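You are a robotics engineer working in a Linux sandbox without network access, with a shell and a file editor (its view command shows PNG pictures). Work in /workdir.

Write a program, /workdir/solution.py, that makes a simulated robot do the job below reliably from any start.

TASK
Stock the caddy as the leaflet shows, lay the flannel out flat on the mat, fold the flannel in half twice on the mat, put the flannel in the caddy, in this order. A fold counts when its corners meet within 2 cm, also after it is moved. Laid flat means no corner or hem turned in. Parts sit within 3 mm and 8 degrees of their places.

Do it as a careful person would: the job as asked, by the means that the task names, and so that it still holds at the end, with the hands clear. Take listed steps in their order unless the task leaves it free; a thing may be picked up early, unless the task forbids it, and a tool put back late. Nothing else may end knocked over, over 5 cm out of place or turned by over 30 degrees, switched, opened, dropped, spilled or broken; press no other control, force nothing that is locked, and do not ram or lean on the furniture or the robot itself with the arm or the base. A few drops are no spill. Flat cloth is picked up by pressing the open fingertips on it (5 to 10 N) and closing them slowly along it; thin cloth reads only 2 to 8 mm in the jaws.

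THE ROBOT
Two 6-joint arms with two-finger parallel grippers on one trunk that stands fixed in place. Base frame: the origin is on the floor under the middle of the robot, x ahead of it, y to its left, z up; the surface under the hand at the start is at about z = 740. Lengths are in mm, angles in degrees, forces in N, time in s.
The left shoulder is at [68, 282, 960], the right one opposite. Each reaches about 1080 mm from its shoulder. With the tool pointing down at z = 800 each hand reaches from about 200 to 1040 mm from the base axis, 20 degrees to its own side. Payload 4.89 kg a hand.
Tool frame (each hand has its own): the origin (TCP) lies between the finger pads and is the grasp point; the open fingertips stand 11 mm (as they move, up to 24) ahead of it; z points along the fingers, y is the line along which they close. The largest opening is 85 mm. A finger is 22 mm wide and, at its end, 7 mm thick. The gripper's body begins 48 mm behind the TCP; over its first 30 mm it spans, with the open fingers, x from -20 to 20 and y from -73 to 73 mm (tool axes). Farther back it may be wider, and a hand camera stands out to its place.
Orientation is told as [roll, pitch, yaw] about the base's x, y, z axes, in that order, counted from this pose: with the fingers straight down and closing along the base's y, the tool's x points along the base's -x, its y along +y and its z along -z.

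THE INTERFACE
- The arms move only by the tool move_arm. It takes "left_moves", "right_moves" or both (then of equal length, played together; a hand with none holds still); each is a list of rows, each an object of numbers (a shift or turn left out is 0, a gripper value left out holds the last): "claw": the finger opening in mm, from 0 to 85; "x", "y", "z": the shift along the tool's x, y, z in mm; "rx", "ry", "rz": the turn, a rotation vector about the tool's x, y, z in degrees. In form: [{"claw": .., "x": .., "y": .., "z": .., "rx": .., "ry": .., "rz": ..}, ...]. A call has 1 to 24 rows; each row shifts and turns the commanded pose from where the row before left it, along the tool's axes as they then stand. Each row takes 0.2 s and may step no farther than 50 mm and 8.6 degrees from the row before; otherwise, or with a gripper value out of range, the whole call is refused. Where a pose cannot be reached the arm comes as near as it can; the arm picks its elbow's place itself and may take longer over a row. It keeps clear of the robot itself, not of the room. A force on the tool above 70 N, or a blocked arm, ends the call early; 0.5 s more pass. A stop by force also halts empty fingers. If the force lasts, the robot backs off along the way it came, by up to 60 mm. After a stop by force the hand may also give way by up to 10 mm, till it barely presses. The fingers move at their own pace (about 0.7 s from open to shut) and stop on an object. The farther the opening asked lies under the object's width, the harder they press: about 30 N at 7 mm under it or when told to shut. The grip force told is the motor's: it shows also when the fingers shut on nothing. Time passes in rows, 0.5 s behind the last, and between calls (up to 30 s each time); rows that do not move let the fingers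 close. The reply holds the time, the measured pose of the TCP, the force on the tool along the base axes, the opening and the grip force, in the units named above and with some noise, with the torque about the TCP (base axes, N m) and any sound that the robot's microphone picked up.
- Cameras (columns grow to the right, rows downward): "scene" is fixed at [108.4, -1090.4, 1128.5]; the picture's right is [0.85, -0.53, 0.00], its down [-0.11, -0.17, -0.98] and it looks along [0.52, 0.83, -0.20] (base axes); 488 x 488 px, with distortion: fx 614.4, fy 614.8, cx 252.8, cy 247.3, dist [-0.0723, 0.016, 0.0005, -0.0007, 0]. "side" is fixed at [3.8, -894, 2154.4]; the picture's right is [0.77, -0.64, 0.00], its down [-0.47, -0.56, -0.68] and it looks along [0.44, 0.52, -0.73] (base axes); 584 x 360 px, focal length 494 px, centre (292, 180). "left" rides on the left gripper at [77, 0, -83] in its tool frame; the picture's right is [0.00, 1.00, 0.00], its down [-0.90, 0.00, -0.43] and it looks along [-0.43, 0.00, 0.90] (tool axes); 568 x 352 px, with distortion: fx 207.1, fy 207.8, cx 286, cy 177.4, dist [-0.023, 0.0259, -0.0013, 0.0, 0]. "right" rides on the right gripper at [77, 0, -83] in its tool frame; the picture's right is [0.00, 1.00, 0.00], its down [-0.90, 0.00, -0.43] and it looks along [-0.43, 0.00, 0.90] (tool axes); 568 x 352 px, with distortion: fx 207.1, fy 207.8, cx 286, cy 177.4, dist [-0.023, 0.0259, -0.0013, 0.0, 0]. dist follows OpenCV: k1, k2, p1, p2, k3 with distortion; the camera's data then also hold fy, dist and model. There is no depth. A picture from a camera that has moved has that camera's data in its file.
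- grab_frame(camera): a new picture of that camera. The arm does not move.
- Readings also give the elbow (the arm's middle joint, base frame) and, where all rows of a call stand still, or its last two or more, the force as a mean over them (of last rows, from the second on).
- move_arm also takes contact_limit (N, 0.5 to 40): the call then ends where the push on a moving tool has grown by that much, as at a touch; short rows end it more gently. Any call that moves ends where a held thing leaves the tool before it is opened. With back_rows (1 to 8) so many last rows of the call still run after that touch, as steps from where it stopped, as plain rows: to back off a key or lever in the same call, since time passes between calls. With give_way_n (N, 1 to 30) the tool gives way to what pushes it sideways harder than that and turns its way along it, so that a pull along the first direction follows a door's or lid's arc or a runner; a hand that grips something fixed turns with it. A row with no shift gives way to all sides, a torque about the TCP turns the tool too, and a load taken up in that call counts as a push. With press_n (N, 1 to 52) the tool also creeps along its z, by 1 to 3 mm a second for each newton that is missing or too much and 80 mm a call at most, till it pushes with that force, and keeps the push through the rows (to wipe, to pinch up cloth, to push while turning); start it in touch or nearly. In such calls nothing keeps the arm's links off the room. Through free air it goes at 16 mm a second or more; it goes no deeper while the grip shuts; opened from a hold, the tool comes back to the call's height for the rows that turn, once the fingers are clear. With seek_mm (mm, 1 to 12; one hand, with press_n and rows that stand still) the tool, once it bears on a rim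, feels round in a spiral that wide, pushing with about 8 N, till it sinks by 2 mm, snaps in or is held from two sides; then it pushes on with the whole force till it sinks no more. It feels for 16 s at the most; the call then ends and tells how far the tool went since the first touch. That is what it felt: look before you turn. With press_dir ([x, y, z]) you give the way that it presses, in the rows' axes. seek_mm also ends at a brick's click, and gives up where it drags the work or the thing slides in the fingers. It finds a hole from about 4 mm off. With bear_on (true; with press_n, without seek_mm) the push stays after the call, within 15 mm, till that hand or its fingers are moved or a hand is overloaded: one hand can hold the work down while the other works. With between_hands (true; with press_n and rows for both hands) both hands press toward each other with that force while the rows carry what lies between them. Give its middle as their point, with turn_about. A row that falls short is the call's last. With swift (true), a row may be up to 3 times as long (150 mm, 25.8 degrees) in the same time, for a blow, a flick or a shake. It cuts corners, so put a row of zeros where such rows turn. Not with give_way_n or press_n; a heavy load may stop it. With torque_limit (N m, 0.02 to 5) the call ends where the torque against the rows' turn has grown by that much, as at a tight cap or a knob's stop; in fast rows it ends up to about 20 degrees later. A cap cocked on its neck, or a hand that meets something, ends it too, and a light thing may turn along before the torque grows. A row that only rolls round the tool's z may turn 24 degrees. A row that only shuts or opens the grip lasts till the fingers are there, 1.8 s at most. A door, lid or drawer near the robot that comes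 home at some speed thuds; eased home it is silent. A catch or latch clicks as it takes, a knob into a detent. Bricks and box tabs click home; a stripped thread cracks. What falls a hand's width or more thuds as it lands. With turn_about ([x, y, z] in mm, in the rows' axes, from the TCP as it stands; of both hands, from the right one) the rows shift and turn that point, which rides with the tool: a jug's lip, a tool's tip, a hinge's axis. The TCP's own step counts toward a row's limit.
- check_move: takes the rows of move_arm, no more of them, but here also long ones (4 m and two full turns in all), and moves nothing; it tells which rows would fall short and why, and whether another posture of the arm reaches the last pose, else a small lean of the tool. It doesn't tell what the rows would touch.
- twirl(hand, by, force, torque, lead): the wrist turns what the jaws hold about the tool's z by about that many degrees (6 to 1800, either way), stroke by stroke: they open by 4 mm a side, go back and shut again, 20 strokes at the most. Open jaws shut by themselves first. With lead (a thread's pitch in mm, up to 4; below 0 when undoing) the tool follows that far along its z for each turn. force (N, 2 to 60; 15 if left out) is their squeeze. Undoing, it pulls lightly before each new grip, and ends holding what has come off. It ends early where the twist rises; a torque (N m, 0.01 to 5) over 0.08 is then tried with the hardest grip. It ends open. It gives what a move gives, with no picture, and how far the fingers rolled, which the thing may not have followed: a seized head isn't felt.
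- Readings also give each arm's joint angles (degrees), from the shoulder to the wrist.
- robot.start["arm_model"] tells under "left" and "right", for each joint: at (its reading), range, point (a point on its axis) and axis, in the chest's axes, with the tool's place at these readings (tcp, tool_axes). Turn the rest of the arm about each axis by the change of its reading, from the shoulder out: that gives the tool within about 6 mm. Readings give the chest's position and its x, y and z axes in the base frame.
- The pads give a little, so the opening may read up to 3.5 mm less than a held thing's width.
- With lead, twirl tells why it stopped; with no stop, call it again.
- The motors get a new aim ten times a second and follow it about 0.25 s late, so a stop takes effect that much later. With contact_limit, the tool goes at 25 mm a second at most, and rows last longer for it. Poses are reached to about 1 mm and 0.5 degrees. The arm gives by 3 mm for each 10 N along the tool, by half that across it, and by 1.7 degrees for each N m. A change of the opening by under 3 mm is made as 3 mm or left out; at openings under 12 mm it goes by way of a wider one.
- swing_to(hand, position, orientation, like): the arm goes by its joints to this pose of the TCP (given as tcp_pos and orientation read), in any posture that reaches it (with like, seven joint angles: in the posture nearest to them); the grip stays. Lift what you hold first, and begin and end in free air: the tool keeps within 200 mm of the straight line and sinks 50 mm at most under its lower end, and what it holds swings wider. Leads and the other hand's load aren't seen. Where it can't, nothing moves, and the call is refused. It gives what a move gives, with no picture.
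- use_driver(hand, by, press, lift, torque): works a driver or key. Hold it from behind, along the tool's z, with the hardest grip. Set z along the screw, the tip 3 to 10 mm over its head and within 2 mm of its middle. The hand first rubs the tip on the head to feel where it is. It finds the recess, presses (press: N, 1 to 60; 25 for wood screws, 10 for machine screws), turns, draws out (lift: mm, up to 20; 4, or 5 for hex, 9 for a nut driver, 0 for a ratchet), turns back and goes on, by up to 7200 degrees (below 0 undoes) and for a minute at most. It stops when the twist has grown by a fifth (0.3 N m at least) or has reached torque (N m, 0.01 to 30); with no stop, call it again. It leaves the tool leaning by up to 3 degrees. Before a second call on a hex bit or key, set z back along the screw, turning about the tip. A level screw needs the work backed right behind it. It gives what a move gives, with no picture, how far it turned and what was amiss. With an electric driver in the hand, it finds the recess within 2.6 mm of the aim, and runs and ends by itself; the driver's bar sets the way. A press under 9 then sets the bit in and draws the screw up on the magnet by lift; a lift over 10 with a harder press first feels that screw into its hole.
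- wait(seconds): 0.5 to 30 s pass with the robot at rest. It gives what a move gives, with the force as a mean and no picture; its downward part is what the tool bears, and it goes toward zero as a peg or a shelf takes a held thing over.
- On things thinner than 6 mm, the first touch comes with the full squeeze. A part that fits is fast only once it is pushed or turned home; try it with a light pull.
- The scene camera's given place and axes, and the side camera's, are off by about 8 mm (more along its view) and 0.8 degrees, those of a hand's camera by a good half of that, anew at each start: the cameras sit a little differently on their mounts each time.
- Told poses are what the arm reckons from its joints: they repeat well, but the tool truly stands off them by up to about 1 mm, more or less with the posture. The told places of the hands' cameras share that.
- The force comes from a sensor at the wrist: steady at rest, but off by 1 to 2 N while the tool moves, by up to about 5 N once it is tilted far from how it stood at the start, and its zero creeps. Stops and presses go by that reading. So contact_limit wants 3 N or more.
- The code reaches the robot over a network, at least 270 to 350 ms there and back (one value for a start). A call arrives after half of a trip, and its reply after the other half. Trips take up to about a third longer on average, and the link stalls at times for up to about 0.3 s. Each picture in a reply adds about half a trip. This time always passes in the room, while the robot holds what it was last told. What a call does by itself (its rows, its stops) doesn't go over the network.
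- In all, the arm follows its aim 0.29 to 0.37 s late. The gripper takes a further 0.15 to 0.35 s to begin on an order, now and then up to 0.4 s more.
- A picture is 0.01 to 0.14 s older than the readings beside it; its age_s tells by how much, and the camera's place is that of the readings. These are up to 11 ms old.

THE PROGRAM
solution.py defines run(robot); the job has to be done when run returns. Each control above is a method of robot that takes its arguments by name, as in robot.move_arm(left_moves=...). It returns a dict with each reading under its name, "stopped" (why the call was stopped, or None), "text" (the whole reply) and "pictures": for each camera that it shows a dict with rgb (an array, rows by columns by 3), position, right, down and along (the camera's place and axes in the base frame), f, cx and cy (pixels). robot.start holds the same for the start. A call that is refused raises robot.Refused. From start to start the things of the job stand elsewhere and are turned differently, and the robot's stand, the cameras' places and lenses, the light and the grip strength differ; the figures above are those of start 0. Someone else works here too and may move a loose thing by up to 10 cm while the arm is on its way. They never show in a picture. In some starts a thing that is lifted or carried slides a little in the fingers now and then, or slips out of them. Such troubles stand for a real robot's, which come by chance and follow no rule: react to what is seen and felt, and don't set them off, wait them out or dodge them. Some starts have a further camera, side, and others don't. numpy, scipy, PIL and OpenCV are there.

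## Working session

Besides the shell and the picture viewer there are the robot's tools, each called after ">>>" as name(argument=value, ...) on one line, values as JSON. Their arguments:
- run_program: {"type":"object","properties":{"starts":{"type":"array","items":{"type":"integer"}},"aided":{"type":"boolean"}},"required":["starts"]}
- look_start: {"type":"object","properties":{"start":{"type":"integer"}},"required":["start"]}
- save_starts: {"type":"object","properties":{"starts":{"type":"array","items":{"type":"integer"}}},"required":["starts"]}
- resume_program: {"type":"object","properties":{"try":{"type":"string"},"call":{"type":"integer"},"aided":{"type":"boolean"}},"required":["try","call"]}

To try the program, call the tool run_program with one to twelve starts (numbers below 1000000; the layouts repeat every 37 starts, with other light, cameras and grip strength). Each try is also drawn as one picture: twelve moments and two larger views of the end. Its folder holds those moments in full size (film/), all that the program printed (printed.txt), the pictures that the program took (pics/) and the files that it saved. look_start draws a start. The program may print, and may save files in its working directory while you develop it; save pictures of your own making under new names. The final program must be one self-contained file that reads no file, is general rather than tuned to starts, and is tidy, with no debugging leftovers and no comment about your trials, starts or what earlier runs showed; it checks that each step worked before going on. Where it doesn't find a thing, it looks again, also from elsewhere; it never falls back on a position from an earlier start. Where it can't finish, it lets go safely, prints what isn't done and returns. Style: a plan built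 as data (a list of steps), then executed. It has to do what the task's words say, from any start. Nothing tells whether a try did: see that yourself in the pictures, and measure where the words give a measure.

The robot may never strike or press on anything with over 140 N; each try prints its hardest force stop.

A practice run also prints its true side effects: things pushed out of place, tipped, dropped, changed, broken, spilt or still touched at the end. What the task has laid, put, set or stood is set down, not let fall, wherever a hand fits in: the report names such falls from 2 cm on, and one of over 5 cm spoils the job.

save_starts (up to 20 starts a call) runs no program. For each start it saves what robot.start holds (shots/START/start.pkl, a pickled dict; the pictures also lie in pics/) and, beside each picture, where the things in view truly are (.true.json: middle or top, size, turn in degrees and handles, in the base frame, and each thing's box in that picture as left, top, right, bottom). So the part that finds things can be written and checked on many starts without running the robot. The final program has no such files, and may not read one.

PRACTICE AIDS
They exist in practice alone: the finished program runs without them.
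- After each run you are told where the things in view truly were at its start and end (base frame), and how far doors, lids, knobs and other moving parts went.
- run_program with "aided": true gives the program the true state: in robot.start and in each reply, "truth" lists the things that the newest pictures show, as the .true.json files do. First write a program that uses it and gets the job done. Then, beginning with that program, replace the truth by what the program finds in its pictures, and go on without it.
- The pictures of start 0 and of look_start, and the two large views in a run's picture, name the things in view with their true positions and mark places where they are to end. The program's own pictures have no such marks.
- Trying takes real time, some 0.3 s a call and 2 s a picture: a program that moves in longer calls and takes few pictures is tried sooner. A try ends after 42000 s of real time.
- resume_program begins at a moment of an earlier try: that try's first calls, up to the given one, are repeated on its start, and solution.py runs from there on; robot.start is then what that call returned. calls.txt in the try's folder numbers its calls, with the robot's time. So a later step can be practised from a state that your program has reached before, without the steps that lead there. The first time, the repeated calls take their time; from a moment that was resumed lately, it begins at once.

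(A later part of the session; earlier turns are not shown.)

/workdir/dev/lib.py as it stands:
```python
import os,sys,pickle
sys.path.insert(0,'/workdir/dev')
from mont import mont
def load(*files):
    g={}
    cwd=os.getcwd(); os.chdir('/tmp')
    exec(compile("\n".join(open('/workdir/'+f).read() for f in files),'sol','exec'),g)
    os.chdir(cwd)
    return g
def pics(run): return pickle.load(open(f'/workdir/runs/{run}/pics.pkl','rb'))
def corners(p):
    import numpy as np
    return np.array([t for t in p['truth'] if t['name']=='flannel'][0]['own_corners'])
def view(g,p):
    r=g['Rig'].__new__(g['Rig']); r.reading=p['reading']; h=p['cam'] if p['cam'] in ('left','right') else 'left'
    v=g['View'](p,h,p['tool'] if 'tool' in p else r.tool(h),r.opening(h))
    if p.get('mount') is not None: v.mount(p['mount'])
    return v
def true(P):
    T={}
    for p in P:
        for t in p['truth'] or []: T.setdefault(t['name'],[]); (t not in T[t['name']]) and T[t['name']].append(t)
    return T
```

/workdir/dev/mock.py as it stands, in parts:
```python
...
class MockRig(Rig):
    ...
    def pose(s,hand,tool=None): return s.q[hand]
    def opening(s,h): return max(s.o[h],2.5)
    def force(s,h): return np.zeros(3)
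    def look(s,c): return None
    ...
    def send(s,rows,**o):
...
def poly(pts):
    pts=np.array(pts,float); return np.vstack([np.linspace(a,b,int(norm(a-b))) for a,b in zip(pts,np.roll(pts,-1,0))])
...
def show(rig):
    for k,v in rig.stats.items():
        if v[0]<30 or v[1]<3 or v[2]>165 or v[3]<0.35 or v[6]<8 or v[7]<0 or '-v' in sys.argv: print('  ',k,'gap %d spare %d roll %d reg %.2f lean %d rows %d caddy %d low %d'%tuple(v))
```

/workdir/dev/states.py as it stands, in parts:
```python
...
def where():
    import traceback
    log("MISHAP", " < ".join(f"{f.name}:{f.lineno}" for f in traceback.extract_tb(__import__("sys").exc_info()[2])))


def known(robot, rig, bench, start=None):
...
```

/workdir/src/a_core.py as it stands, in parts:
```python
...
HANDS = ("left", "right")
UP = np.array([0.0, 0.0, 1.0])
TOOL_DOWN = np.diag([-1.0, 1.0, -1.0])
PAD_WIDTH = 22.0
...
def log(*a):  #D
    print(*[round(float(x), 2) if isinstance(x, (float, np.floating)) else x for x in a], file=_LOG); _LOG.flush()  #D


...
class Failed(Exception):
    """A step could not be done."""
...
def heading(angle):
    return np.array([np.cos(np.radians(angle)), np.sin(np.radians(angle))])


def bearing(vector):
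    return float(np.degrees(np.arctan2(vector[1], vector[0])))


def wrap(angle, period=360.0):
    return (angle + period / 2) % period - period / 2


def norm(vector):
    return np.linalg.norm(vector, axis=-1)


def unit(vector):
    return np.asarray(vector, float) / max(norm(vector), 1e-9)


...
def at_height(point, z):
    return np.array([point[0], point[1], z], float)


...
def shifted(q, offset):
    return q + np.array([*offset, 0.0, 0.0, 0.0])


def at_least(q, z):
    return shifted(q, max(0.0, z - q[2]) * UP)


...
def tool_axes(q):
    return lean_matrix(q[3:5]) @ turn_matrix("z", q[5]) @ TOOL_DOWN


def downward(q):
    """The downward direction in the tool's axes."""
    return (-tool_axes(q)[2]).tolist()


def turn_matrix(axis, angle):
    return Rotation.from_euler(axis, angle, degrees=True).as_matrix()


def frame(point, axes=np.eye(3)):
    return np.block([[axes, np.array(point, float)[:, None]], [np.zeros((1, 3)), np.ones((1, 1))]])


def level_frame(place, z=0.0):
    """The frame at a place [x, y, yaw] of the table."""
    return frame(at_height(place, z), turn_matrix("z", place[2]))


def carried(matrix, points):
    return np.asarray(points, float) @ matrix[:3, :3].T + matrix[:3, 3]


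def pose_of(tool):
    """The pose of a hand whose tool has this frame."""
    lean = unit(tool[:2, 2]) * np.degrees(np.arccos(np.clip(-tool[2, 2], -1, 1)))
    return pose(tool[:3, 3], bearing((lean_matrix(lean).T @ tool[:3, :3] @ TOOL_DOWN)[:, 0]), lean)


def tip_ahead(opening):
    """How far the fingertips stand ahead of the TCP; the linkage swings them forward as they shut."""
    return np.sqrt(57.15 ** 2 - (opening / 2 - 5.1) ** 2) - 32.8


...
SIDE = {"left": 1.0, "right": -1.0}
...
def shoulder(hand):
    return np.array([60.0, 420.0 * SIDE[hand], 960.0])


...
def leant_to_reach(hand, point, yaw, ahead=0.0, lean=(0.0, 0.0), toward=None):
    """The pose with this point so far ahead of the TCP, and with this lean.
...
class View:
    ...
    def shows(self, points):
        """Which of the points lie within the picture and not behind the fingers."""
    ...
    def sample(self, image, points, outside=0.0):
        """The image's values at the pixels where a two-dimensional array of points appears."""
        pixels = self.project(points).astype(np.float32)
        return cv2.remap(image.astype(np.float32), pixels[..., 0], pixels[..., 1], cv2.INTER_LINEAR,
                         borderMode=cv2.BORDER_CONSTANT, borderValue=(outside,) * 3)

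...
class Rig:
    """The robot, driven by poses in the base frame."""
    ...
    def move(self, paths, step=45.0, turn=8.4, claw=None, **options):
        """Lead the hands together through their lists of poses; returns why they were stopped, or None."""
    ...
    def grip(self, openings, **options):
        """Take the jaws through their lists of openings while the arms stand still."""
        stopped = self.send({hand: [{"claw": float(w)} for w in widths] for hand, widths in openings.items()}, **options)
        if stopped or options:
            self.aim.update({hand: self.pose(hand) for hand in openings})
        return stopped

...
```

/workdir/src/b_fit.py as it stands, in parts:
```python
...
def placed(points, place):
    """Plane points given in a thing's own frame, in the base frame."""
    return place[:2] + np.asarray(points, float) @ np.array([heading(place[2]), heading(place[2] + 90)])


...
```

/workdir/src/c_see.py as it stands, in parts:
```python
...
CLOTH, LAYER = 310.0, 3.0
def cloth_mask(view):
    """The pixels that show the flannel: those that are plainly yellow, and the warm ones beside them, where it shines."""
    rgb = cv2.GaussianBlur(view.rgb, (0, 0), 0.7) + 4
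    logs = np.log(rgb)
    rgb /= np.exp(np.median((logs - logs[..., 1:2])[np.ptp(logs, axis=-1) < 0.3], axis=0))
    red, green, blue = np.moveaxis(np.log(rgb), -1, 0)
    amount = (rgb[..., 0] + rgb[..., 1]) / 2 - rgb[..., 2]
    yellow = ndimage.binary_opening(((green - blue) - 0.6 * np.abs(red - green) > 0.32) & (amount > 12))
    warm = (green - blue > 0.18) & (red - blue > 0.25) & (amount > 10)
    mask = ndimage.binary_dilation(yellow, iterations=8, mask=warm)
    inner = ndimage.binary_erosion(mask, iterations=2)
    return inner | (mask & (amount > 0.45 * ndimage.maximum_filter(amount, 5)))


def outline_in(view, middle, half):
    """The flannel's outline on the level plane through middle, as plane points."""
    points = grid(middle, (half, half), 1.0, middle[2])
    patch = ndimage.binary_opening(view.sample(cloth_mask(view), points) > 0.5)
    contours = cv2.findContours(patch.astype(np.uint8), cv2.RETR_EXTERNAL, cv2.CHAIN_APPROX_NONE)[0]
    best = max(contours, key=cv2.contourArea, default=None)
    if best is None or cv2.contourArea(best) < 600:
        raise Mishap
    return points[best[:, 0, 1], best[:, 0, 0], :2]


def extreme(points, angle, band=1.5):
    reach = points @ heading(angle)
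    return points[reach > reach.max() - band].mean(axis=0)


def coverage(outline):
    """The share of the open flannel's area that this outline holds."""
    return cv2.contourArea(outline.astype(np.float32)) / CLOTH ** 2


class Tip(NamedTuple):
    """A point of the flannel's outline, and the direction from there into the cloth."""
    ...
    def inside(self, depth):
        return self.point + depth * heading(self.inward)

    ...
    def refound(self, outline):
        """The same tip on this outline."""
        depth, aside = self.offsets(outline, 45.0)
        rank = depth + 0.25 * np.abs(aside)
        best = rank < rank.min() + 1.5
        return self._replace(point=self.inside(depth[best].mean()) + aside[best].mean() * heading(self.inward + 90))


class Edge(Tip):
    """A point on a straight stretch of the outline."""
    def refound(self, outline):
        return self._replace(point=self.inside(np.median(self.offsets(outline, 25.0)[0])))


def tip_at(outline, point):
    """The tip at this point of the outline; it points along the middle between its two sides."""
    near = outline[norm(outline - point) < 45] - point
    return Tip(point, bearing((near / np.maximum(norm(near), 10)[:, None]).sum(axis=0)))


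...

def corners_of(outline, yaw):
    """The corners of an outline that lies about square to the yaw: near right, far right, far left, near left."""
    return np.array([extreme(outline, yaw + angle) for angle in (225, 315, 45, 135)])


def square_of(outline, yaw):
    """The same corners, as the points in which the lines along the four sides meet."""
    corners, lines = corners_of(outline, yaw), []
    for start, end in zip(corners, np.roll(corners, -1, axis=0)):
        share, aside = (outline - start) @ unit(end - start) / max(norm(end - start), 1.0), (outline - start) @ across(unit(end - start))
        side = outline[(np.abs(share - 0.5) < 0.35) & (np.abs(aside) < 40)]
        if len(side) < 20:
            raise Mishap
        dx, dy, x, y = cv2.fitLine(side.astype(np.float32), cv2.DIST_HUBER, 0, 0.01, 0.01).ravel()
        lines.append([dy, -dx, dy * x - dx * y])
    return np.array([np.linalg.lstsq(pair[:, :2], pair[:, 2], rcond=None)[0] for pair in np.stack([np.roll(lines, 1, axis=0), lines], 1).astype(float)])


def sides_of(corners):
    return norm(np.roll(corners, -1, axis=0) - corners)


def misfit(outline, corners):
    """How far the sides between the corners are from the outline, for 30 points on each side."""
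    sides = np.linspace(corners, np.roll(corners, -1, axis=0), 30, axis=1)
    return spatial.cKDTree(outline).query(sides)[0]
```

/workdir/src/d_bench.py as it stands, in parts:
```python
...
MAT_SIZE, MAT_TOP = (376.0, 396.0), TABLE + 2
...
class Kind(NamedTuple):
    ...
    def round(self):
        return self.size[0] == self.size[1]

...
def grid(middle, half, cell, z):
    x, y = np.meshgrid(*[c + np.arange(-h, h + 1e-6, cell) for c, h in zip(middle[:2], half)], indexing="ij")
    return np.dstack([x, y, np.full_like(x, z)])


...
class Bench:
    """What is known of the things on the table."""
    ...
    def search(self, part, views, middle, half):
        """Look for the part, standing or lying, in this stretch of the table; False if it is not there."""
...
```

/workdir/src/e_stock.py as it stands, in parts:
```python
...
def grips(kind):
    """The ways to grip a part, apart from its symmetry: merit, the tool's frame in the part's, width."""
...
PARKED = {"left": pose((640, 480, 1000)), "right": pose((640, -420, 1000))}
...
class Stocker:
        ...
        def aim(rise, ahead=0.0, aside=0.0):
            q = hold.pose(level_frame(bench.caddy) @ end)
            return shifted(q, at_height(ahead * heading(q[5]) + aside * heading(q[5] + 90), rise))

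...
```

```bash
cd /workdir; cp src/f_fold.py dev/f_fold_saddle.py; cp src/c_see.py dev/c_see_old.py; cat dev/mock.py; cd dev; cat > t47.py <<'EOF'
from lib import *
import numpy as np, cv2, re
g=load('src/a_core.py','src/b_fit.py','src/d_bench.py','src/c_see.py'); globals().update(g)
for s in (0,1,3,5,6,8,9,13,14,15,18,24):
    r=f'038_start{s}'; P=pics(r); L=open(f'../runs/{r}/log.txt').read()
    cal=eval(re.search(r'calibration \S+ (\[.*\])',L).group(1)); m=np.array(cal[12:15]); x0=m[0]-188
    out={}
    for p in P:
        if p['cam']=='scene': continue
        v=view(g,p)
        if v.position[0]>x0 or v.position[2]>1000: continue
        rgb = cv2.GaussianBlur(v.rgb, (0, 0), 0.7) + 4; logs=np.log(rgb)
        rgb /= np.exp(np.median((logs - logs[..., 1:2])[np.ptp(logs, axis=-1) < 0.3], axis=0)); l=np.log(rgb)
        pts=grid((x0-55,v.position[1]),(15,80),2,740.); ok=v.shows(pts)
        if ok.sum()<200: continue
        f=v.sample(l,pts)[ok]; c=l[cloth_mask(v)]
        if len(c)<100: continue
        out.setdefault(p['cam'],[np.round(np.median(f[:,0]-f[:,1]),2),np.round(np.median(f[:,1]-f[:,2]),2),np.round(np.percentile(f[:,1]-f[:,2]-(f[:,0]-f[:,1]),99),2),'|',np.round(np.median(c[:,0]-c[:,1]),2),np.round(np.median(c[:,1]-c[:,2]),2),np.round(np.percentile(c[:,1]-c[:,2]-(c[:,0]-c[:,1]),1),2)])
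    print(s,{k:' '.join(map(str,x)) for k,x in out.items()})
EOF
python t47.py
```

```text
# kinematic dry run of the cloth motions
from lib import *
import numpy as np, traceback
g=load('src/a_core.py','src/b_fit.py','src/d_bench.py','src/c_see.py','src/e_stock.py','src/f_fold.py'); globals().update(g)
g['log']=lambda *a: None
def balls(hand,q,opening):
    p=Posture(hand,q); A=tool_axes(q); out=[]
    def seg(a,b,r,n=8): out.extend([(*x,r) for x in np.linspace(a,b,n)])
    normal=at_height(heading(p.azimuth+90),0)*SIDE[hand]
    seg(shoulder(hand)-138*normal,p.elbow-138*normal,58,14); seg(p.elbow-138*normal,p.elbow,60,4); seg(p.elbow,p.forearm_end,45,14)
    seg(p.forearm_end+30*normal,p.inner_wrist,45,5); seg(p.inner_wrist,p.wrist,45,5); seg(p.wrist-30*A[:,2],q[:3]-100*A[:,2],44,6)
    seg(q[:3]+A@[84,-15,-90],q[:3]+A@[84,15,-90],26,2)
    for s in (1,-1): seg(q[:3]+A@[0,s*(opening/2+3),15],q[:3]+A@[0,s*(opening/4+32),-62],17,5)
    return np.array(out)
class MockRig(Rig):
    def __init__(s):
        s.q={'left':pose((695,324,985)),'right':pose((628,-202,984))}; s.o=dict(left=85.,right=85.); s.aim=dict(s.q); s.reading={'t':0}; s.stats={}; s.robot=s
    def pose(s,hand,tool=None): return s.q[hand]
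    def opening(s,h): return max(s.o[h],2.5)
    def force(s,h): return np.zeros(3)
    def look(s,c): return None
    def wait(s,seconds): pass
    def send(s,rows,**o):
        where='<'.join(f.name for f in traceback.extract_stack()[::-1] if f.filename=='sol' and f.name not in('move','go','carry','follow','grip'))
        n=len(list(rows.values())[0]); assert n<=24
        for k in range(n):
            for h,R in rows.items():
                r=R[k]; d=np.array([r.get(a,0) for a in 'xyz']); w=np.array([r.get(a,0) for a in('rx','ry','rz')])
                assert norm(d)<=50*(3 if o.get("swift") else 1) and norm(w)<=8.6*(3 if o.get("swift") else 1),(where,d,w)
                A=tool_axes(s.q[h]); q=pose_of(frame(s.q[h][:3]+A@d,A@Rotation.from_rotvec(w,degrees=True).as_matrix()))
                q[5]+=360*np.round((s.q[h][5]-q[5])/360); s.q[h]=q; s.o[h]=r.get('claw',s.o[h])
            a,b=(balls(h,s.q[h],s.o[h]) for h in HANDS)
            gap=(norm(a[:,None,:3]-b[:,:3])-a[:,None,3]-b[:,3]).min()
            P=[Posture(h,s.q[h]) for h in HANDS]
            st=s.stats.setdefault(where,[1e9,1e9,0,1e9,0,0,1e9,1e9]); pts=np.vstack([carried(frame(s.q[h][:3],tool_axes(s.q[h])),hand_points(s.o[h],0)) for h in HANDS]+[p.underside() for p in P]); st[6]=min(st[6],*[np.maximum(k.gap(pts),pts[:,2]-k.top).min() for k in BLOCKS]); st[7]=min(st[7],pts[:,2].min()-742); st[0]=min(st[0],gap); st[1]=min(st[1],*[p.spare for p in P]); st[2]=max(st[2],*[abs(p.roll) for p in P]); st[3]=min(st[3],*[p.regular for p in P]); st[4]=max(st[4],*[norm(s.q[h][3:5]) for h in HANDS]); st[5]+=1
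        s.reading['t']+=0.2*n+0.9
def poly(pts):
    pts=np.array(pts,float); return np.vstack([np.linspace(a,b,int(norm(a-b))) for a,b in zip(pts,np.roll(pts,-1,0))])
class B: pass
BLOCKS=[]
def bench(cx,cy):
    b=B(); b.caddy=np.array([cx,cy,0.]); b.mat=np.array([cx+20,cy+345,0.]); b.in_caddy=lambda s: at_height(placed(s,b.caddy),0)
    BLOCKS[:]=[Block(np.array([cx+x,cy+y,0.]),np.array(sz,float),top,1.0) for x,y,sz,top in [(-32,113.5,(236,9),771),(-32,-113.5,(236,9),771),(-145.5,0,(9,236),771),(114,0,(72,236),771),(118,0,(36,210),812),(350,0,(60,320),1000)]]
    return b
def show(rig):
    for k,v in rig.stats.items():
        if v[0]<30 or v[1]<3 or v[2]>165 or v[3]<0.35 or v[6]<8 or v[7]<0 or '-v' in sys.argv: print('  ',k,'gap %d spare %d roll %d reg %.2f lean %d rows %d caddy %d low %d'%tuple(v))
0 {'left': '0.25 0.14 -0.08 | 0.22 0.59 0.13', 'right': '0.22 0.13 -0.06 | 0.21 0.6 0.15'}
1 {'left': '0.24 0.16 -0.04 | 0.21 0.69 0.09', 'right': '0.23 0.15 -0.0 | 0.15 0.42 0.04'}
3 {'left': '0.26 0.14 -0.08 | 0.21 0.67 0.14', 'right': '0.23 0.14 -0.03 | 0.19 0.67 0.09'}
5 {'right': '0.18 0.11 -0.05 | 0.22 0.61 0.18', 'left': '0.22 0.14 -0.04 | 0.2 0.61 0.14'}
6 {'right': '0.26 0.15 -0.09 | 0.18 0.68 0.09', 'left': '0.27 0.18 -0.01 | 0.22 0.68 0.22'}
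8 {'right': '0.24 0.15 -0.02 | 0.15 0.67 0.09', 'left': '0.31 0.2 -0.01 | 0.18 0.69 0.09'}
9 {'left': '0.21 0.12 -0.07 | 0.21 0.61 0.16', 'right': '0.2 0.12 -0.06 | 0.2 0.64 0.22'}
13 {'left': '0.28 0.2 -0.04 | 0.21 0.7 0.08', 'right': '0.22 0.13 0.47 | 0.17 0.68 0.15'}
14 {'left': '0.25 0.15 -0.03 | 0.17 0.68 0.21', 'right': '0.2 0.13 -0.02 | 0.16 0.67 0.15'}
15 {'right': '0.18 0.11 -0.01 | 0.12 0.64 0.14', 'left': '0.24 0.15 -0.02 | 0.16 0.69 0.15'}
18 {'left': '0.28 0.17 -0.0 | 0.13 0.53 0.16', 'right': '0.34 0.23 -0.01 | 0.25 0.56 0.12'}
24 {'right': '0.22 0.15 -0.02 | 0.21 0.57 0.15'}
```

```bash
cd /workdir; python - <<'EOF'
import re
s=open('src/c_see.py').read()
s=s.replace("warm = (green - blue > 0.18) & (red - blue > 0.25) & (amount > 10)","warm = (green - blue > np.maximum(0.18, red - green + 0.03)) & (red - blue > 0.25) & (amount > 10)")
s=s.replace('''def outline_in(view, middle, half):
    """The flannel's outline on the level plane through middle, as plane points."""
    points = grid(middle, (half, half), 1.0, middle[2])
    patch = ndimage.binary_opening(view.sample(cloth_mask(view), points) > 0.5)''','''def outline_in(view, ground, middle, half):
    """The flannel's outline round the middle, as plane points in the frame of the ground."""
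    points = grid(middle, (half, half), 1.0, LAYER)
    patch = ndimage.binary_opening(view.sample(cloth_mask(view), carried(ground, points)) > 0.5)''')
s=s.replace('''def corners_of(outline, yaw):
    """The corners of an outline that lies about square to the yaw: near right, far right, far left, near left."""
    return np.array([extreme(outline, yaw + angle) for angle in (225, 315, 45, 135)])''','''def corners_of(outline):
    """The corners of an outline that lies about square: near right, far right, far left, near left."""
    return np.array([extreme(outline, angle) for angle in (225, 315, 45, 135)])''')
s=s.replace("def square_of(outline, yaw):","def square_of(outline):").replace("corners_of(outline, yaw), []","corners_of(outline), []")
open('src/c_see.py','w').write(s)
EOF
cat > src/f_fold.py <<'EOF'


# ---------------------------------------------------------------- handling the flannel

FINGERTIPS = tip_ahead(0.0)
PINCH_FORCE, WIPE_FORCE, SLIDE_FORCE, STIFFNESS = 5.0, 3.0, 6.0, 0.75
SHUTTING = np.array([1, 1, 1, 0.6, 0.3, 0, 0])
UPRIGHT = np.zeros((2, 2))
CLEAR = pose((600, -120, 950), 20)
MIDDLE = np.array(MAT_SIZE) / 2
BRINK, OVERHANG, MARGIN = -25.5, 17.0, 25.0
TOE, INSET = {"left": 0.0, "right": 40.0}, {"left": 20.0, "right": 27.0}


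class Pinch(NamedTuple):
    """A way to take the flannel: how far from its edge, with which opening, and how far the fingers lean toward the cloth."""
    bite: float
    opening: float
    lean: float = 0.0

    def deeper(self, by):
        return Pinch(self.bite + by, self.opening + by, self.lean)


CORNER_PINCH = Pinch(14.0, 40.0)


class Hands:
    """What the hands do with cloth. Points are given in the mat's frame, which lies at its near right corner."""

    def __init__(self, rig, bench):
        self.rig, self.bench = rig, bench
        self.reversed = dict.fromkeys(HANDS, 0.0)
        self.grips = {}

    @property
    def mat(self):
        return level_frame(self.bench.mat, MAT_TOP) @ frame(at_height(-MIDDLE, 0))

    def reaching(self, hand, point, yaw, ahead=0.0, lean=(0.0, 0.0), toward=None):
        return leant_to_reach(hand, carried(self.mat, point), yaw + self.bench.mat[2], ahead, lean, toward)

    def fingertips(self, hand):
        q = self.rig.aim[hand]
        return carried(np.linalg.inv(self.mat), q[:3] + FINGERTIPS * tool_axes(q)[:, 2])

    def span(self):
        return norm(self.fingertips("left") - self.fingertips("right"))

    def along(self):
        return bearing(self.fingertips("left") - self.fingertips("right"))

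    def holds(self, hand):
        return V.get("least", 0.45) < self.rig.opening(hand) < 20

    def go(self, paths, **options):
        """Move the hands, and make sure that they get there."""
        stopped = self.rig.move(paths, **options)
        if stopped:
            log("SHORT", stopped)  #D
            raise Mishap

    def carry(self, paths, **options):
        """Move the hands, and make sure that they still hold the flannel."""
        self.go(paths, **options)
        if not all(map(self.holds, paths)):
            log("LOST")  #D
            raise Mishap

    def outline(self, hand, spot, half):
        return outline_in(self.rig.look(hand), self.mat, spot, half)

    def overview(self, hands=HANDS, point=(140, 180, 360)):
        """The flannel's outline, seen from this point above the mat; of the hands only these move."""
        goals = {"left": self.reaching("left", point, 0.0), "right": CLEAR}
        self.go({hand: [at_least(self.rig.aim[hand], 880), goals[hand]] for hand in hands}, claw={"left": 85})
        log("OVERVIEW")  #D
        return self.outline("left", MIDDLE, 300)

    def over(self, hand, tip, pinch, yaw, rise):
        """The pose in which the open fingertips stand so far above the cloth, in front of the tip."""
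        point = at_height(tip.inside(pinch.bite), 4 + rise)
        toward = tip.inward + 180 * (heading(tip.inward) @ (carried(self.mat, point) - shoulder(hand))[:2] < 0)
        q = self.reaching(hand, point, yaw + wrap(tip.inward - yaw, 180), tip_ahead(pinch.opening), pinch.lean * heading(tip.inward), toward)
        return shifted(q, PAD_WIDTH / 2 * np.sin(np.radians(norm(q[3:5]))) * UP)

    def take(self, holds):
        """Look closely at each hand's tip and pinch it up; a hold is a tip, a pinch and about the hand's yaw."""
        rig = self.rig

        def lookout(hand, tip, pinch, yaw, rise=75.0):
            return self.over(hand, tip, pinch._replace(lean=pinch.lean * (hand == "right")), yaw, rise)

        self.go({hand: [at_least(rig.aim[hand], 880), lookout(hand, *hold, 130), lookout(hand, *hold)] for hand, hold in holds.items()},
                claw={hand: pinch.opening for hand, (_, pinch, _) in holds.items()})
        tips = {hand: tip.refound(self.outline(hand, tip.point, 90)) for hand, (tip, _, _) in holds.items()}
        for hand, (_, pinch, yaw) in holds.items():
            tip = tips[hand]
            for attempt in range(3):
                log("PINCH", hand, holds[hand][0].point, tip.point, tip.inward, norm(self.over(hand, tip, pinch, yaw, 0)[3:5]))  #D
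                self.go({hand: [self.over(hand, tip, pinch, yaw, rise) for rise in (45, 15, 0)]})
                rig.grip({hand: pinch.opening * SHUTTING}, press_n=PINCH_FORCE, press_dir=downward(rig.aim[hand]))
                rig.move({hand: [shifted(rig.aim[hand], 4 * UP)]})
                log("HOLDS", hand, rig.opening(hand))  #D
                if self.holds(hand):
                    break
                pinch = pinch.deeper(4.0)
                self.go({hand: [lookout(hand, tip, pinch, yaw)]}, claw={hand: pinch.opening})
                tip = tip.refound(self.outline(hand, tip.point, 90))
            else:
                raise Mishap
            self.reversed[hand] = 180.0 * (abs(wrap(tip.inward - rig.aim[hand][5])) > 90)

    def one_sided(self, senses, widths):
        """Take the pressed jaws through these openings, so that the finger on the side of each hand's sense stays in place."""
        steps = [(float(width), float(np.clip(before - width, -8, 8) / 2)) for before, width in zip(widths, widths[1:])]
        self.rig.send({hand: [{"claw": float(widths[0])}] * 3 + [row for width, way in steps for row in ({"claw": width}, {"y": sense * way})] + [{}]
                       for hand, sense in senses.items()}, press_n=4.0)
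        self.rig.aim.update({hand: self.rig.pose(hand) for hand in senses})

    def wipe(self, path, opening, force):
        """Press the left hand's fingertips on the cloth, and drag it along this path of places [x, y, yaw]."""
        poses = [self.reaching("left", at_height(place, 7), place[2], tip_ahead(opening)) for place in path]
        self.go({"left": [shifted(poses[0], rise * UP) for rise in (100, 20, 0)]}, claw={"left": opening})
        self.go({"left": poses[:1] * 4 + poses[1:] + poses[-1:]}, step=10, turn=6, press_n=force)
        self.rig.look("left")  #D
        self.go({"left": [shifted(self.rig.aim["left"], 40 * UP)]})

    def slide(self, place, spot, goals):
        """Slide the flannel from its place through the goals, with the fingertips on this spot of it."""
        log("SLIDE", place, goals[-1])  #D
        path = np.vstack([np.linspace(a, b, 2 + int(abs(b - a)[2] / 20))[1:] for a, b in itertools.pairwise(np.vstack([place, goals]))])
        self.wipe([at_height(placed(spot[:2], station), station[2] + spot[2]) for station in np.vstack([place, path])], 85.0, SLIDE_FORCE)

    def let_go(self, hands):
        """Press the pinched corners on the ground and open the fingers on them, which draws the pinch out again."""
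        rig = self.rig
        rig.grip({hand: [0, 0, 0, 0, 18, 18, 32, 32, 42, 42, 50] for hand in hands}, press_n=4.0, press_dir=downward(rig.aim[hands[0]]))
        rig.move({hand: [shifted(rig.aim[hand], 70 * UP)] for hand in hands}, step=35)

    def put_down(self):
        """Bring the flannel down on the mat, if a hand still holds it, and open the hands."""
        rig = self.rig
        hand = next(filter(self.holds, HANDS), None)
        for other in HANDS[::-1]:
            if other != hand:
                rig.grip({other: [50]})
                rig.move({other: [at_least(rig.aim[other], 900), PARKED[other]]})
        if hand:
            rig.move({hand: [self.held(hand, station, 45) for station in ((170, 170, 430), (70, 70, 25))]})
            rig.grip({hand: [50]})

    def held(self, hand, point, inward, lean=(0.0, 0.0)):
        """The pose in which the hand holds its tip at this point, with the cloth toward inward."""
        return self.reaching(hand, point, wrap(inward - self.reversed[hand]), FINGERTIPS, lean)

    def holding(self, point, along, span, leans=UPRIGHT):
        """The poses in which the hands hold a line that runs from this point."""
        end = point + at_height(span * heading(along), 0)
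        return {"left": self.held("left", end, along + 180, leans[0]), "right": self.held("right", point, along, leans[1])}

    def follow(self, stations, **options):
        self.carry({hand: [poses[hand] for poses in stations] for hand in HANDS}, **options)

    def stretch(self, poses, span, most, pull=3.0):
        """Widen the span until the cloth between the hands is taut; poses(span) tells where the hands are."""
        rig, pulls = self.rig, []
        for span in np.arange(span, max(span + 1, most), 7.0):
            self.follow([poses(span)] * 3)
            pulls.append((rig.force("right") - rig.force("left"))[:2] @ heading(self.along()) / 2)
            if pulls[-1] - min(pulls) > 0.7 * pull:
                break
        log("STRETCH", span, np.round(np.array(pulls) - min(pulls), 1).tolist())  #D
        return span - max(pulls[-1] - min(pulls) - pull, 0) / STIFFNESS

    def hem_at(self, place, rise, pitch, wider=0.0):
        """The poses in which the hands hold the hem by its faces with its middle at this place [x, y, yaw].

        At a pitch of 0 the fingers point down, at 90 away from the robot."""
        hem, poses = self.mat @ level_frame(place, rise) @ frame(np.zeros(3), turn_matrix("y", -pitch)), {}
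        for hand, (aside, bite) in self.grips.items():
            tips = (0, aside + SIDE[hand] * wider / 2, PAD_WIDTH / 2 * np.sin(np.radians(TOE[hand])) - bite)
            axes = turn_matrix("x", TOE[hand]) @ turn_matrix("z", -90) @ TOOL_DOWN
            poses[hand] = pose_of(hem @ frame(tips, axes) @ frame(-FINGERTIPS * UP))
        return poses

    def overhang(self, outline, spot):
        """Slide the flannel until its near hem stands out over the table's edge; returns the outline."""
        for _ in range(4):
            place, width = hem_of(outline)
            if np.abs(place[0] + np.array([-0.5, 0.5]) * width * np.radians(place[2]) - BRINK + OVERHANG).max() < 4.5:
                return outline
            goal = np.array([BRINK - OVERHANG, MARGIN + width / 2, 0.0])
            self.slide(place, spot, [goal])
            outline = self.overview(["left"], (35, goal[1], 190))
        raise Mishap

    def take_by_faces(self, outline):
        """Take the overhanging hem near its ends, with the fingers level; returns its place."""
        place, width = hem_of(outline)
        asides = {hand: SIDE[hand] * (width / 2 - INSET[hand]) for hand in HANDS}
        self.grips = {hand: (aside, BRINK - 2.5 - placed((0, aside), place)[0]) for hand, aside in asides.items()}
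        log("FACES", place, width, self.grips)  #D
        stations = [self.hem_at(place - (back, 0, 0), rise, pitch) for back, rise, pitch in ((40, 190, 20), (50, 100, 55), (45, 0, 90), (0, 0, 90))]
        self.go({hand: [poses[hand] for poses in stations] for hand in HANDS}, claw=dict.fromkeys(HANDS, 44))
        for hand in HANDS: self.rig.look(hand)  #D
        self.rig.grip(dict.fromkeys(HANDS, [22, 0]))
        log("HOLDS faces", self.rig.opening("left"), self.rig.opening("right"))  #D
        for hand in HANDS: self.rig.look(hand)  #D
        self.reversed = dict.fromkeys(HANDS, 90.0)
        self.follow([self.hem_at(place, 30, 90)])
        return place

    def release_hem(self, place, rise, pitch, way):
        """Open the fingers and take them that way off the hem."""
        for hand in HANDS: self.rig.look(hand)  #D
        self.rig.grip(dict.fromkeys(HANDS, [14]))
        stations = [self.hem_at(place + (way, 0, 0), height, pitch) for height in (rise, rise + 40, 150)]
        self.go({hand: [poses[hand] for poses in stations] for hand in HANDS}, step=20)
        for hand in HANDS: self.rig.look(hand)  #D


def leans_of(poses):
    return np.array([poses[hand][3:5] for hand in HANDS])


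def hem_of(outline):
    """The place [x, y, yaw] of the middle of the near hem, with the cloth ahead of it, and the hem's length."""
    right, left = corners_of(outline)[[0, 3]]
    inward = bearing(left - right) - 90
    ends = [Edge(corner + 25 * unit(other - corner), inward).refound(outline).point for corner, other in ((right, left), (left, right))]
    return at_height(np.mean(ends, axis=0), bearing(ends[1] - ends[0]) - 90), norm(left - right)


# ---------------------------------------------------------------- spreading the flannel

FLING = ((95, 330), (-30, 320), (75, 320), (195, 300), (225, 320), (205, 280), (205, 150), (150, 60), (55, 38), (35, 21))


class Spreader(Hands):
    """Lays the flannel out flat."""

    def draw_out(self, tip):
        """Lift the flannel by this tip and draw it across the mat; returns the tip that trails behind."""
        def on_diagonal(ahead, rise):
            return self.held("left", (ahead, ahead + 15, rise), 225)

        self.take({"left": (tip, CORNER_PINCH, 0.0)})
        path = [shifted(self.rig.aim["left"], 150 * UP), on_diagonal(58, 435)] + [on_diagonal(5, 435)] * 4
        self.carry({"left": path + [on_diagonal(40, 385), on_diagonal(207, 170), on_diagonal(302, 25)]}, step=38)
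        self.go({"right": [self.reaching("right", (40, 40, 200), 45.0)]}, claw={"right": 50})
        log("TAILPIC")  #D
        outline = self.outline("right", (100, 100), 190)
        return tip_at(outline, extreme(outline, 225))

    def take_diagonal(self, tip):
        """Get the flannel by two opposite corners."""
        for least in (390, 390, 380, 340):
            tip = self.draw_out(tip)
            length = norm(tip.point - self.fingertips("left")[:2])
            log("TAIL", tip.point, tip.inward, length)  #D
            if length > least:
                return self.take({"right": (tip, CORNER_PINCH, 45.0)})
            self.rig.grip({"left": [50]})
            self.go({"left": [shifted(self.rig.aim["left"], 80 * UP)], "right": [CLEAR]})
        raise Mishap

    def open_up(self, outline):
        """Get the heaped flannel by two neighbouring corners: lay it as a triangle, and change the left hand over to the apex."""
        self.take_diagonal(tip_at(outline, extreme(outline, 233)))
        span = self.span() - 10
        leans = leans_of(self.holding((260, 30, 290), 90, span + 20))

        def poses(span, ahead=260.0, rise=290.0):
            return self.holding((ahead, 30, rise), 90, span, min(1.0, rise / 250) * leans)

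        self.follow([poses(span, 90, 150), poses(span)], step=35)
        span = self.stretch(poses, span, min(span + 70, 430), 1.5)
        log("LAY triangle", span)  #D
        self.follow([poses(span, 260, 255), poses(span, 150, 130), poses(span, 50, 40), poses(span, 15, 12)], step=35)
        self.let_go(["left"])
        outline = self.overview(["left"])
        apex = tip_at(outline, extreme(outline, 0))
        way = 70 * heading(bearing(apex.point - self.fingertips("right")[:2]) - 96)
        self.wipe([at_height(apex.inside(32), 0), at_height(apex.inside(32) + way, 0)], 0.0, WIPE_FORCE)
        outline = self.overview(["left"])
        self.take({"left": (tip_at(outline, extreme(outline, -15)), CORNER_PINCH, 0.0)})
        log("SPAN", self.span())  #D
        if not 170 < self.span() < 320:
            raise Mishap

    def take_near_hem(self, corners):
        along = bearing(corners[3] - corners[0])
        self.take({"right": (Tip(corners[0], along - 45), CORNER_PINCH, 45.0), "left": (Tip(corners[3], along - 135), CORNER_PINCH, -45.0)})

    def draw_over_edge(self):
        """Hang the held hem before the table and draw the flannel up over the edge, which smooths out its other end."""
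        span, turn = self.span() - 10, 90 - self.along()

        def poses(span, ahead=-50.0, rise=335.0, share=0.0):
            lean = np.array([[8.0, 0.0], [30.0, 22.0]]) * min(1.0, rise / 150)
            return self.holding((ahead, 25, rise), 90 - share * turn, span, lean)

        self.follow([poses(span, 35, 150, 1.0), poses(span, 35, 300, 0.7), poses(span, 10, 335, 0.35), poses(span)], step=35)
        span = self.stretch(poses, span, 310)
        log("LAY edge", span)  #D
        self.follow([poses(span, *station) for station in ((-80, 335), (-80, 170), (200, 200), (235, 150), (235, 20))], step=30)
        self.rig.grip(dict.fromkeys(HANDS, [30]))
        self.go({hand: [shifted(self.rig.aim[hand], (-10, -10, 70))] for hand in HANDS})

    def fling(self, outline):
        """Lift the near hem, pull it taut, fling the flannel out over the mat and draw it back."""
        aside = self.take_by_faces(self.overhang(outline, (58, 0, 0)))[1]

        def poses(wider, ahead=125.0, rise=330.0, pitch=40.0):
            return self.hem_at((ahead, aside, 0), rise, pitch, wider)

        self.follow([poses(-5, -10, 150, 60), poses(-5)], step=35)
        wider = self.stretch(poses, -5, 30, 1.5)
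        log("LAY fling", wider)  #D
        self.follow([poses(wider, 175)] * 4)
        self.follow([poses(wider, *station) for station in FLING], step=149, turn=25, swift=True)
        self.release_hem(np.array([FLING[-1][0], aside, 0.0]), FLING[-1][1], 40.0, -28.0)

    def is_flat(self, outline):
        corners = square_of(outline)
        sides, stray = sides_of(corners), misfit(outline, corners).max()
        log("FLAT?", coverage(outline), sides, stray, misfit(outline, corners)[:, 0])  #D
        return np.abs(sides - CLOTH).max() < 14 and stray < 14

    def spread(self):
        flings = 0  #D
        for _ in range(12):
            try:
                outline = self.overview()
                if coverage(outline) > 0.85 and (self.is_flat(outline) or flings >= V["flings"]):
                    return outline
                if self.rig.reading["t"] > LIMIT: raise Failed  #D
                corners = corners_of(outline)
                hem, bow = sides_of(corners)[3], misfit(outline, corners)[3].max()
                log("HEM", hem, coverage(outline), bow)  #D
                if not 210 < hem < 335 or coverage(outline) < 0.4:
                    self.open_up(outline)
                    self.draw_over_edge()
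                elif hem > 285 and bow < 14:
                    self.fling(outline)
                    flings += 1  #D
                else:
                    self.take_near_hem(corners)
                    self.draw_over_edge()
            except Mishap:
                where()  #D
                if V.get("strict"): raise  #D
                self.put_down()
        raise Failed("the flannel would not lie flat")


# ---------------------------------------------------------------- folding the flannel

class Folder(Spreader):
    """Folds the flannel and puts it away."""

    def lower_hem(self, ahead, aside, width, inward):
        """The place of the hem that lies on the mat, from each hand's view of one of its corners."""
        right, left = (Tip(np.array([ahead, aside + SIDE[hand] * width / 2]), -SIDE[hand] * inward) for hand in HANDS[::-1])
        right, left = (tip.refound(self.outline(hand, tip.point, 90)).point for hand, tip in (("right", right), ("left", left)))
        log("LOWER", right, left)  #D
        return at_height((right + left) / 2, bearing(left - right) - 90)

    def fold(self, outline, spot, mode):
        outline = self.overhang(outline, spot)
        aside, width = self.take_by_faces(outline)[1], hem_of(outline)[1]

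        def stations(*path, start=(0.0, aside, 0.0)):
            return [self.hem_at(np.add(start, (ahead, 0, 0)), rise, pitch) for ahead, rise, pitch in path]

        if mode == "hang":
            self.follow(stations((-42, 170, 65), (-45, 330, 40), (-85, 335, 40), (-85, 200, 40), (185, 220, 35), (205, 160, 35), (110, 95, 35)), step=30)
            self.rig.look("scene")  #D
            goal = self.lower_hem(25, aside, width, 45)
            self.follow(stations((45, 48, 45), (5, 25, 55), start=goal), step=15)
            self.release_hem(goal + (5, 0, 0), 25, 55, -28)
        else:
            self.follow(stations((-40, 100, 65), (-35, 165, 40), (30, 175, 20), (105, 115, 5)), step=25)
            self.rig.look("scene")  #D
            goal = self.lower_hem(185, aside, width, 135)
            self.follow(stations((-50, 62, 0), (-15, 30, 0), start=goal), step=15)
            self.release_hem(goal - (15, 0, 0), 30, 0, 26)
        outline = self.overview()
        log("FOLDED", sides_of(square_of(outline)), square_of(outline).round().tolist())  #D
        return outline

    def fold_twice(self, outline):
        outline = self.fold(outline, (58, 0, 0), V["mode"][0])
        corners = square_of(outline)
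        sense = 1 if V["mode"][0] == "hang" else -1
        right, left = corners[[1, 2]] if sense > 0 else corners[[0, 3]]
        fold = at_height((right + left) / 2, bearing(left - right) - 90)
        place = at_height(placed((-sense * CLOTH / 4, 0), fold), fold[2])
        end = (BRINK - OVERHANG + CLOTH / 2, MARGIN + CLOTH / 4, -90)
        self.slide(place, (sense * (CLOTH / 4 - 8), 0, 0), [(180, 190, 0), (180, 190, -90), end])
        outline = self.overview(["left"], (35, end[1], 190))
        return self.fold(outline, (110, -sense * (CLOTH / 4 - 8), -90), V["mode"][1])
EOF
cat > dev/exp14.py <<'EOF'


LIMIT = 400
BEDS = {122: (8, ("hang", "hang")), 166: (5, ("plain", "plain"))}
V = {"flings": 1, "strict": 1, "least": -5}


def run(robot):
    rig, bench = Rig(robot), Bench()
    folder = Folder(rig, bench)
    try:
        start, V["mode"] = BEDS[min(BEDS, key=lambda t: abs(t - robot.start["t"]))]
        known(robot, rig, bench, start)
        folder.fold_twice(folder.spread())
    except (Mishap, Failed, robot.Refused):
        where()
        log(__import__("sys").exc_info()[1])
        rig.look("scene")
    finally:
        pickle.dump(_PICS, open("pics.pkl", "wb"))
EOF
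cat > dev/t48.py <<'EOF'
from mock import *
exec(open('/workdir/dev/states.py').read(),g); exec(open('/workdir/dev/'+sys.argv[1]).read(),g); g['where']=lambda: print(traceback.format_exc())
Tip.refound=lambda s,o: s; Edge.refound=lambda s,o: s
R=lambda x,y,a,b: poly([(x,y),(x+a,y),(x+a,y+b),(x,y+b)])
for cxy in [(813,-40),(813,60),(763,-140),(763,60)]:
  for mode in ('hang','plain'):
    V=g['V']; V['mode']=(mode,mode)
    print(cxy,mode); rig=MockRig(); b=bench(*cxy); f=Folder(rig,b)
    outs=[]; f.outline=lambda h,s,half: outs.pop(0) if half>100 else None
    rig.q['left']=f.reaching("left",(140,180,360),0.0); rig.q['right']=CLEAR.copy(); rig.aim=dict(rig.q)
    outs[:]=[R(30,15,220,310),R(-42,25,260,310),R(28,25,310,310), R(-42,25,310,310),R(25,25,155,310),R(-32,25,310,155),R(-42,25,310,155),R(25,25,155,155)]
    f.fold_twice(f.spread()); show(rig); print('   t',round(rig.reading['t']))
EOF
cd dev; python t48.py exp14.py; grep -n "^   t \|pic" ../runs/038_start5/log.txt | awk '{print $3,$2}' | tr '\n' ';' | grep -o ".\{30\}10 pic.\{20\}"; grep -n " 16[3-8]\.[0-9] s" ../runs/038_start5/calls.txt
```

```text
(813, -40) hang
   take_by_faces<fling<spread gap 201 spare -2 roll 121 reg 0.84 lean 90 rows 38 caddy 84 low -161
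   fling<spread gap 196 spare 77 roll 113 reg 0.89 lean 86 rows 28 caddy 15 low -94
   take_by_faces<fold<fold_twice gap 47 spare -2 roll 121 reg 0.84 lean 90 rows 76 caddy 84 low -162
   fold<fold_twice gap 47 spare 40 roll 116 reg 0.89 lean 86 rows 88 caddy 19 low -86
   release_hem<fold<fold_twice gap 47 spare 95 roll 107 reg 0.96 lean 63 rows 20 caddy 25 low -12
   t 145
(813, -40) plain
   take_by_faces<fling<spread gap 201 spare -2 roll 121 reg 0.84 lean 90 rows 38 caddy 84 low -161
   fling<spread gap 196 spare 77 roll 113 reg 0.89 lean 86 rows 28 caddy 15 low -94
   take_by_faces<fold<fold_twice gap 47 spare -2 roll 121 reg 0.84 lean 90 rows 76 caddy 84 low -162
   fold<fold_twice gap 47 spare 53 roll 117 reg 0.80 lean 86 rows 54 caddy 36 low -100
   t 135
(813, 60) hang
   take_by_faces<fling<spread gap 187 spare 6 roll 127 reg 0.61 lean 90 rows 38 caddy 84 low -161
   fling<spread gap 196 spare 25 roll 118 reg 0.72 lean 86 rows 28 caddy 15 low -94
   take_by_faces<fold<fold_twice gap 47 spare 6 roll 127 reg 0.61 lean 90 rows 76 caddy 84 low -162
   fold<fold_twice gap 47 spare 47 roll 121 reg 0.71 lean 86 rows 88 caddy 13 low -86
   release_hem<fold<fold_twice gap 47 spare 101 roll 111 reg 0.88 lean 63 rows 20 caddy 25 low -13
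   t 145
(813, 60) plain
   take_by_faces<fling<spread gap 187 spare 6 roll 127 reg 0.61 lean 90 rows 38 caddy 84 low -161
   fling<spread gap 196 spare 25 roll 118 reg 0.72 lean 86 rows 28 caddy 15 low -94
   take_by_faces<fold<fold_twice gap 47 spare 6 roll 127 reg 0.61 lean 90 rows 76 caddy 84 low -162
   fold<fold_twice gap 47 spare 10 roll 123 reg 0.71 lean 86 rows 54 caddy 36 low -100
   release_hem<fold<fold_twice gap 47 spare -16 roll 121 reg 0.81 lean 40 rows 18 caddy 20 low 16
   overview<fold<fold_twice gap 47 spare -16 roll 121 reg 0.81 lean 40 rows 36 caddy 87 low 136
   t 135
(763, -140) hang
   take_by_faces<fling<spread gap 191 spare -30 roll 114 reg 0.87 lean 90 rows 38 caddy 84 low -162
   fling<spread gap 196 spare 44 roll 108 reg 0.86 lean 86 rows 28 caddy 15 low -94
   take_by_faces<fold<fold_twice gap 46 spare -30 roll 114 reg 0.87 lean 90 rows 76 caddy 84 low -162
   fold<fold_twice gap 47 spare 7 roll 111 reg 0.86 lean 86 rows 88 caddy 19 low -86
   release_hem<fold<fold_twice gap 47 spare 59 roll 104 reg 0.93 lean 63 rows 20 caddy 25 low -12
   t 145
(763, -140) plain
   take_by_faces<fling<spread gap 191 spare -30 roll 114 reg 0.87 lean 90 rows 38 caddy 84 low -162
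   fling<spread gap 196 spare 44 roll 108 reg 0.86 lean 86 rows 28 caddy 15 low -94
   take_by_faces<fold<fold_twice gap 46 spare -30 roll 114 reg 0.87 lean 90 rows 76 caddy 84 low -162
   fold<fold_twice gap 47 spare 19 roll 110 reg 0.78 lean 86 rows 54 caddy 36 low -100
   t 135
(763, 60) hang
   take_by_faces<fling<spread gap 151 spare -52 roll 130 reg 0.43 lean 90 rows 38 caddy 84 low -161
   fling<spread gap 193 spare 31 roll 122 reg 0.61 lean 86 rows 28 caddy 15 low -94
   take_by_faces<fold<fold_twice gap 47 spare -52 roll 130 reg 0.43 lean 90 rows 76 caddy 84 low -162
   fold<fold_twice gap 47 spare -7 roll 127 reg 0.60 lean 86 rows 88 caddy 13 low -86
   release_hem<fold<fold_twice gap 47 spare 47 roll 115 reg 0.85 lean 63 rows 20 caddy 25 low -13
   t 145
(763, 60) plain
   take_by_faces<fling<spread gap 151 spare -52 roll 130 reg 0.43 lean 90 rows 38 caddy 84 low -161
   fling<spread gap 193 spare 31 roll 122 reg 0.61 lean 86 rows 28 caddy 15 low -94
   take_by_faces<fold<fold_twice gap 47 spare -52 roll 130 reg 0.43 lean 90 rows 76 caddy 84 low -162
   fold<fold_twice gap 47 spare 5 roll 125 reg 0.60 lean 86 rows 54 caddy 36 low -100
   t 135
9.2 t;160.9 t;162.2 t;165.8 t;10 pic;169.8 t;11 pic;12 p
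64:64 165.8 s move_arm
65:65 166.1 s grab_frame
```

```bash
cd /workdir; python - <<'EOF'
import pickle
s=pickle.load(open('shots/0/start.pkl','rb'))
m=s['arm_model']['left']
import numpy as np
for k,v in (m.items() if isinstance(m,dict) else enumerate(m)):
    print(k, str(v)[:900])
EOF
grep -h ASTRAY runs/*/log.txt | cut -c1-250 | sort | uniq | shuf -n 8 --random-source=solution.py
```

```text
at [-3.46, 21.73, 0.0, 87.21, 108.91, 89.94, -3.48]
range [[-170.0, 170.0], [-95.0, 112.0], [0.0, 0.0], [2.0, 164.0], [-66.0, 273.0], [-170.0, 170.0], [-175.0, 175.0]]
point [[60.0, 420.0, 0.0], [68.3, 282.3, 0.0], [68.3, 282.3, 0.0], [217.5, 422.5, 394.8], [587.6, 444.9, 267.5], [595.3, 318.1, 267.5], [695.0, 324.0, 167.5]]
axis [[0.0, 0.0, -1.0], [-0.0603, 0.9982, 0.0], [0.0, 0.0, 0.0], [-0.0603, 0.9982, 0.0], [0.0603, -0.9982, 0.0], [0.9982, 0.0603, -0.0006], [0.0005, 0.0011, 1.0]]
slides [False, False, False, False, False, False, False]
tcp [695.0, 323.9, 25.4]
tool_axes [[-1.0, 0.0004, 0.0005], [0.0004, 1.0, -0.0011], [-0.0005, -0.0011, -1.0]]
   ASTRAY right [ 817.6   30.8 1111.2   27.5   16.4   44.8] ["left joints allow a turn about the tool's z of: [130.0, -210.0]", "right joints allow a turn about the tool's z of: [190.0, -150.0]"]
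   ASTRAY left [944.4 141.5 772.9   3.8  -1.2  90. ] ["left joints allow a turn about the tool's z of: [270.0, -70.0]"]
   ASTRAY left [597. 321. 829.   0.   0. -50.] ["left joints allow a turn about the tool's z of: [120.0, -230.0]", "right joints allow a turn about the tool's z of: [190.0, -150.0]"]
   ASTRAY left [-2.   1.3 -4.4  0.  -0.1  0.4] ["left joints allow a turn about the tool's z of: [70.0, -270.0]"]
   ASTRAY left [918.  458.  846.1   0.    0.  -90. ] ["left joints allow a turn about the tool's z of: [70.0, -270.0]", "right joints allow a turn about the tool's z of: [230.0, -110.0]"]
   ASTRAY left [814.1  87.1 841.8   0.    0.  -60.6] ['left hand out of reach, approached as far as the arm can: row 8 (row 8: the arm would meet the other arm; short by 20.0 mm and 5.0 degrees)', 'right hand out of reach, approached as far as the ar
   ASTRAY left [921.  429.  782.1   0.    0.  -65. ] ["left joints allow a turn about the tool's z of: [100.0, -250.0]", "right joints allow a turn about the tool's z of: [260.0, -80.0]"]
   ASTRAY right [ -1.3   2.2 129.6   0.1   0.    0.1] ['left hand out of reach, approached as far as the arm can: row 10 (row 10: the arm would meet the other arm; short by 8.0 mm and 1.0 degrees)']
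```

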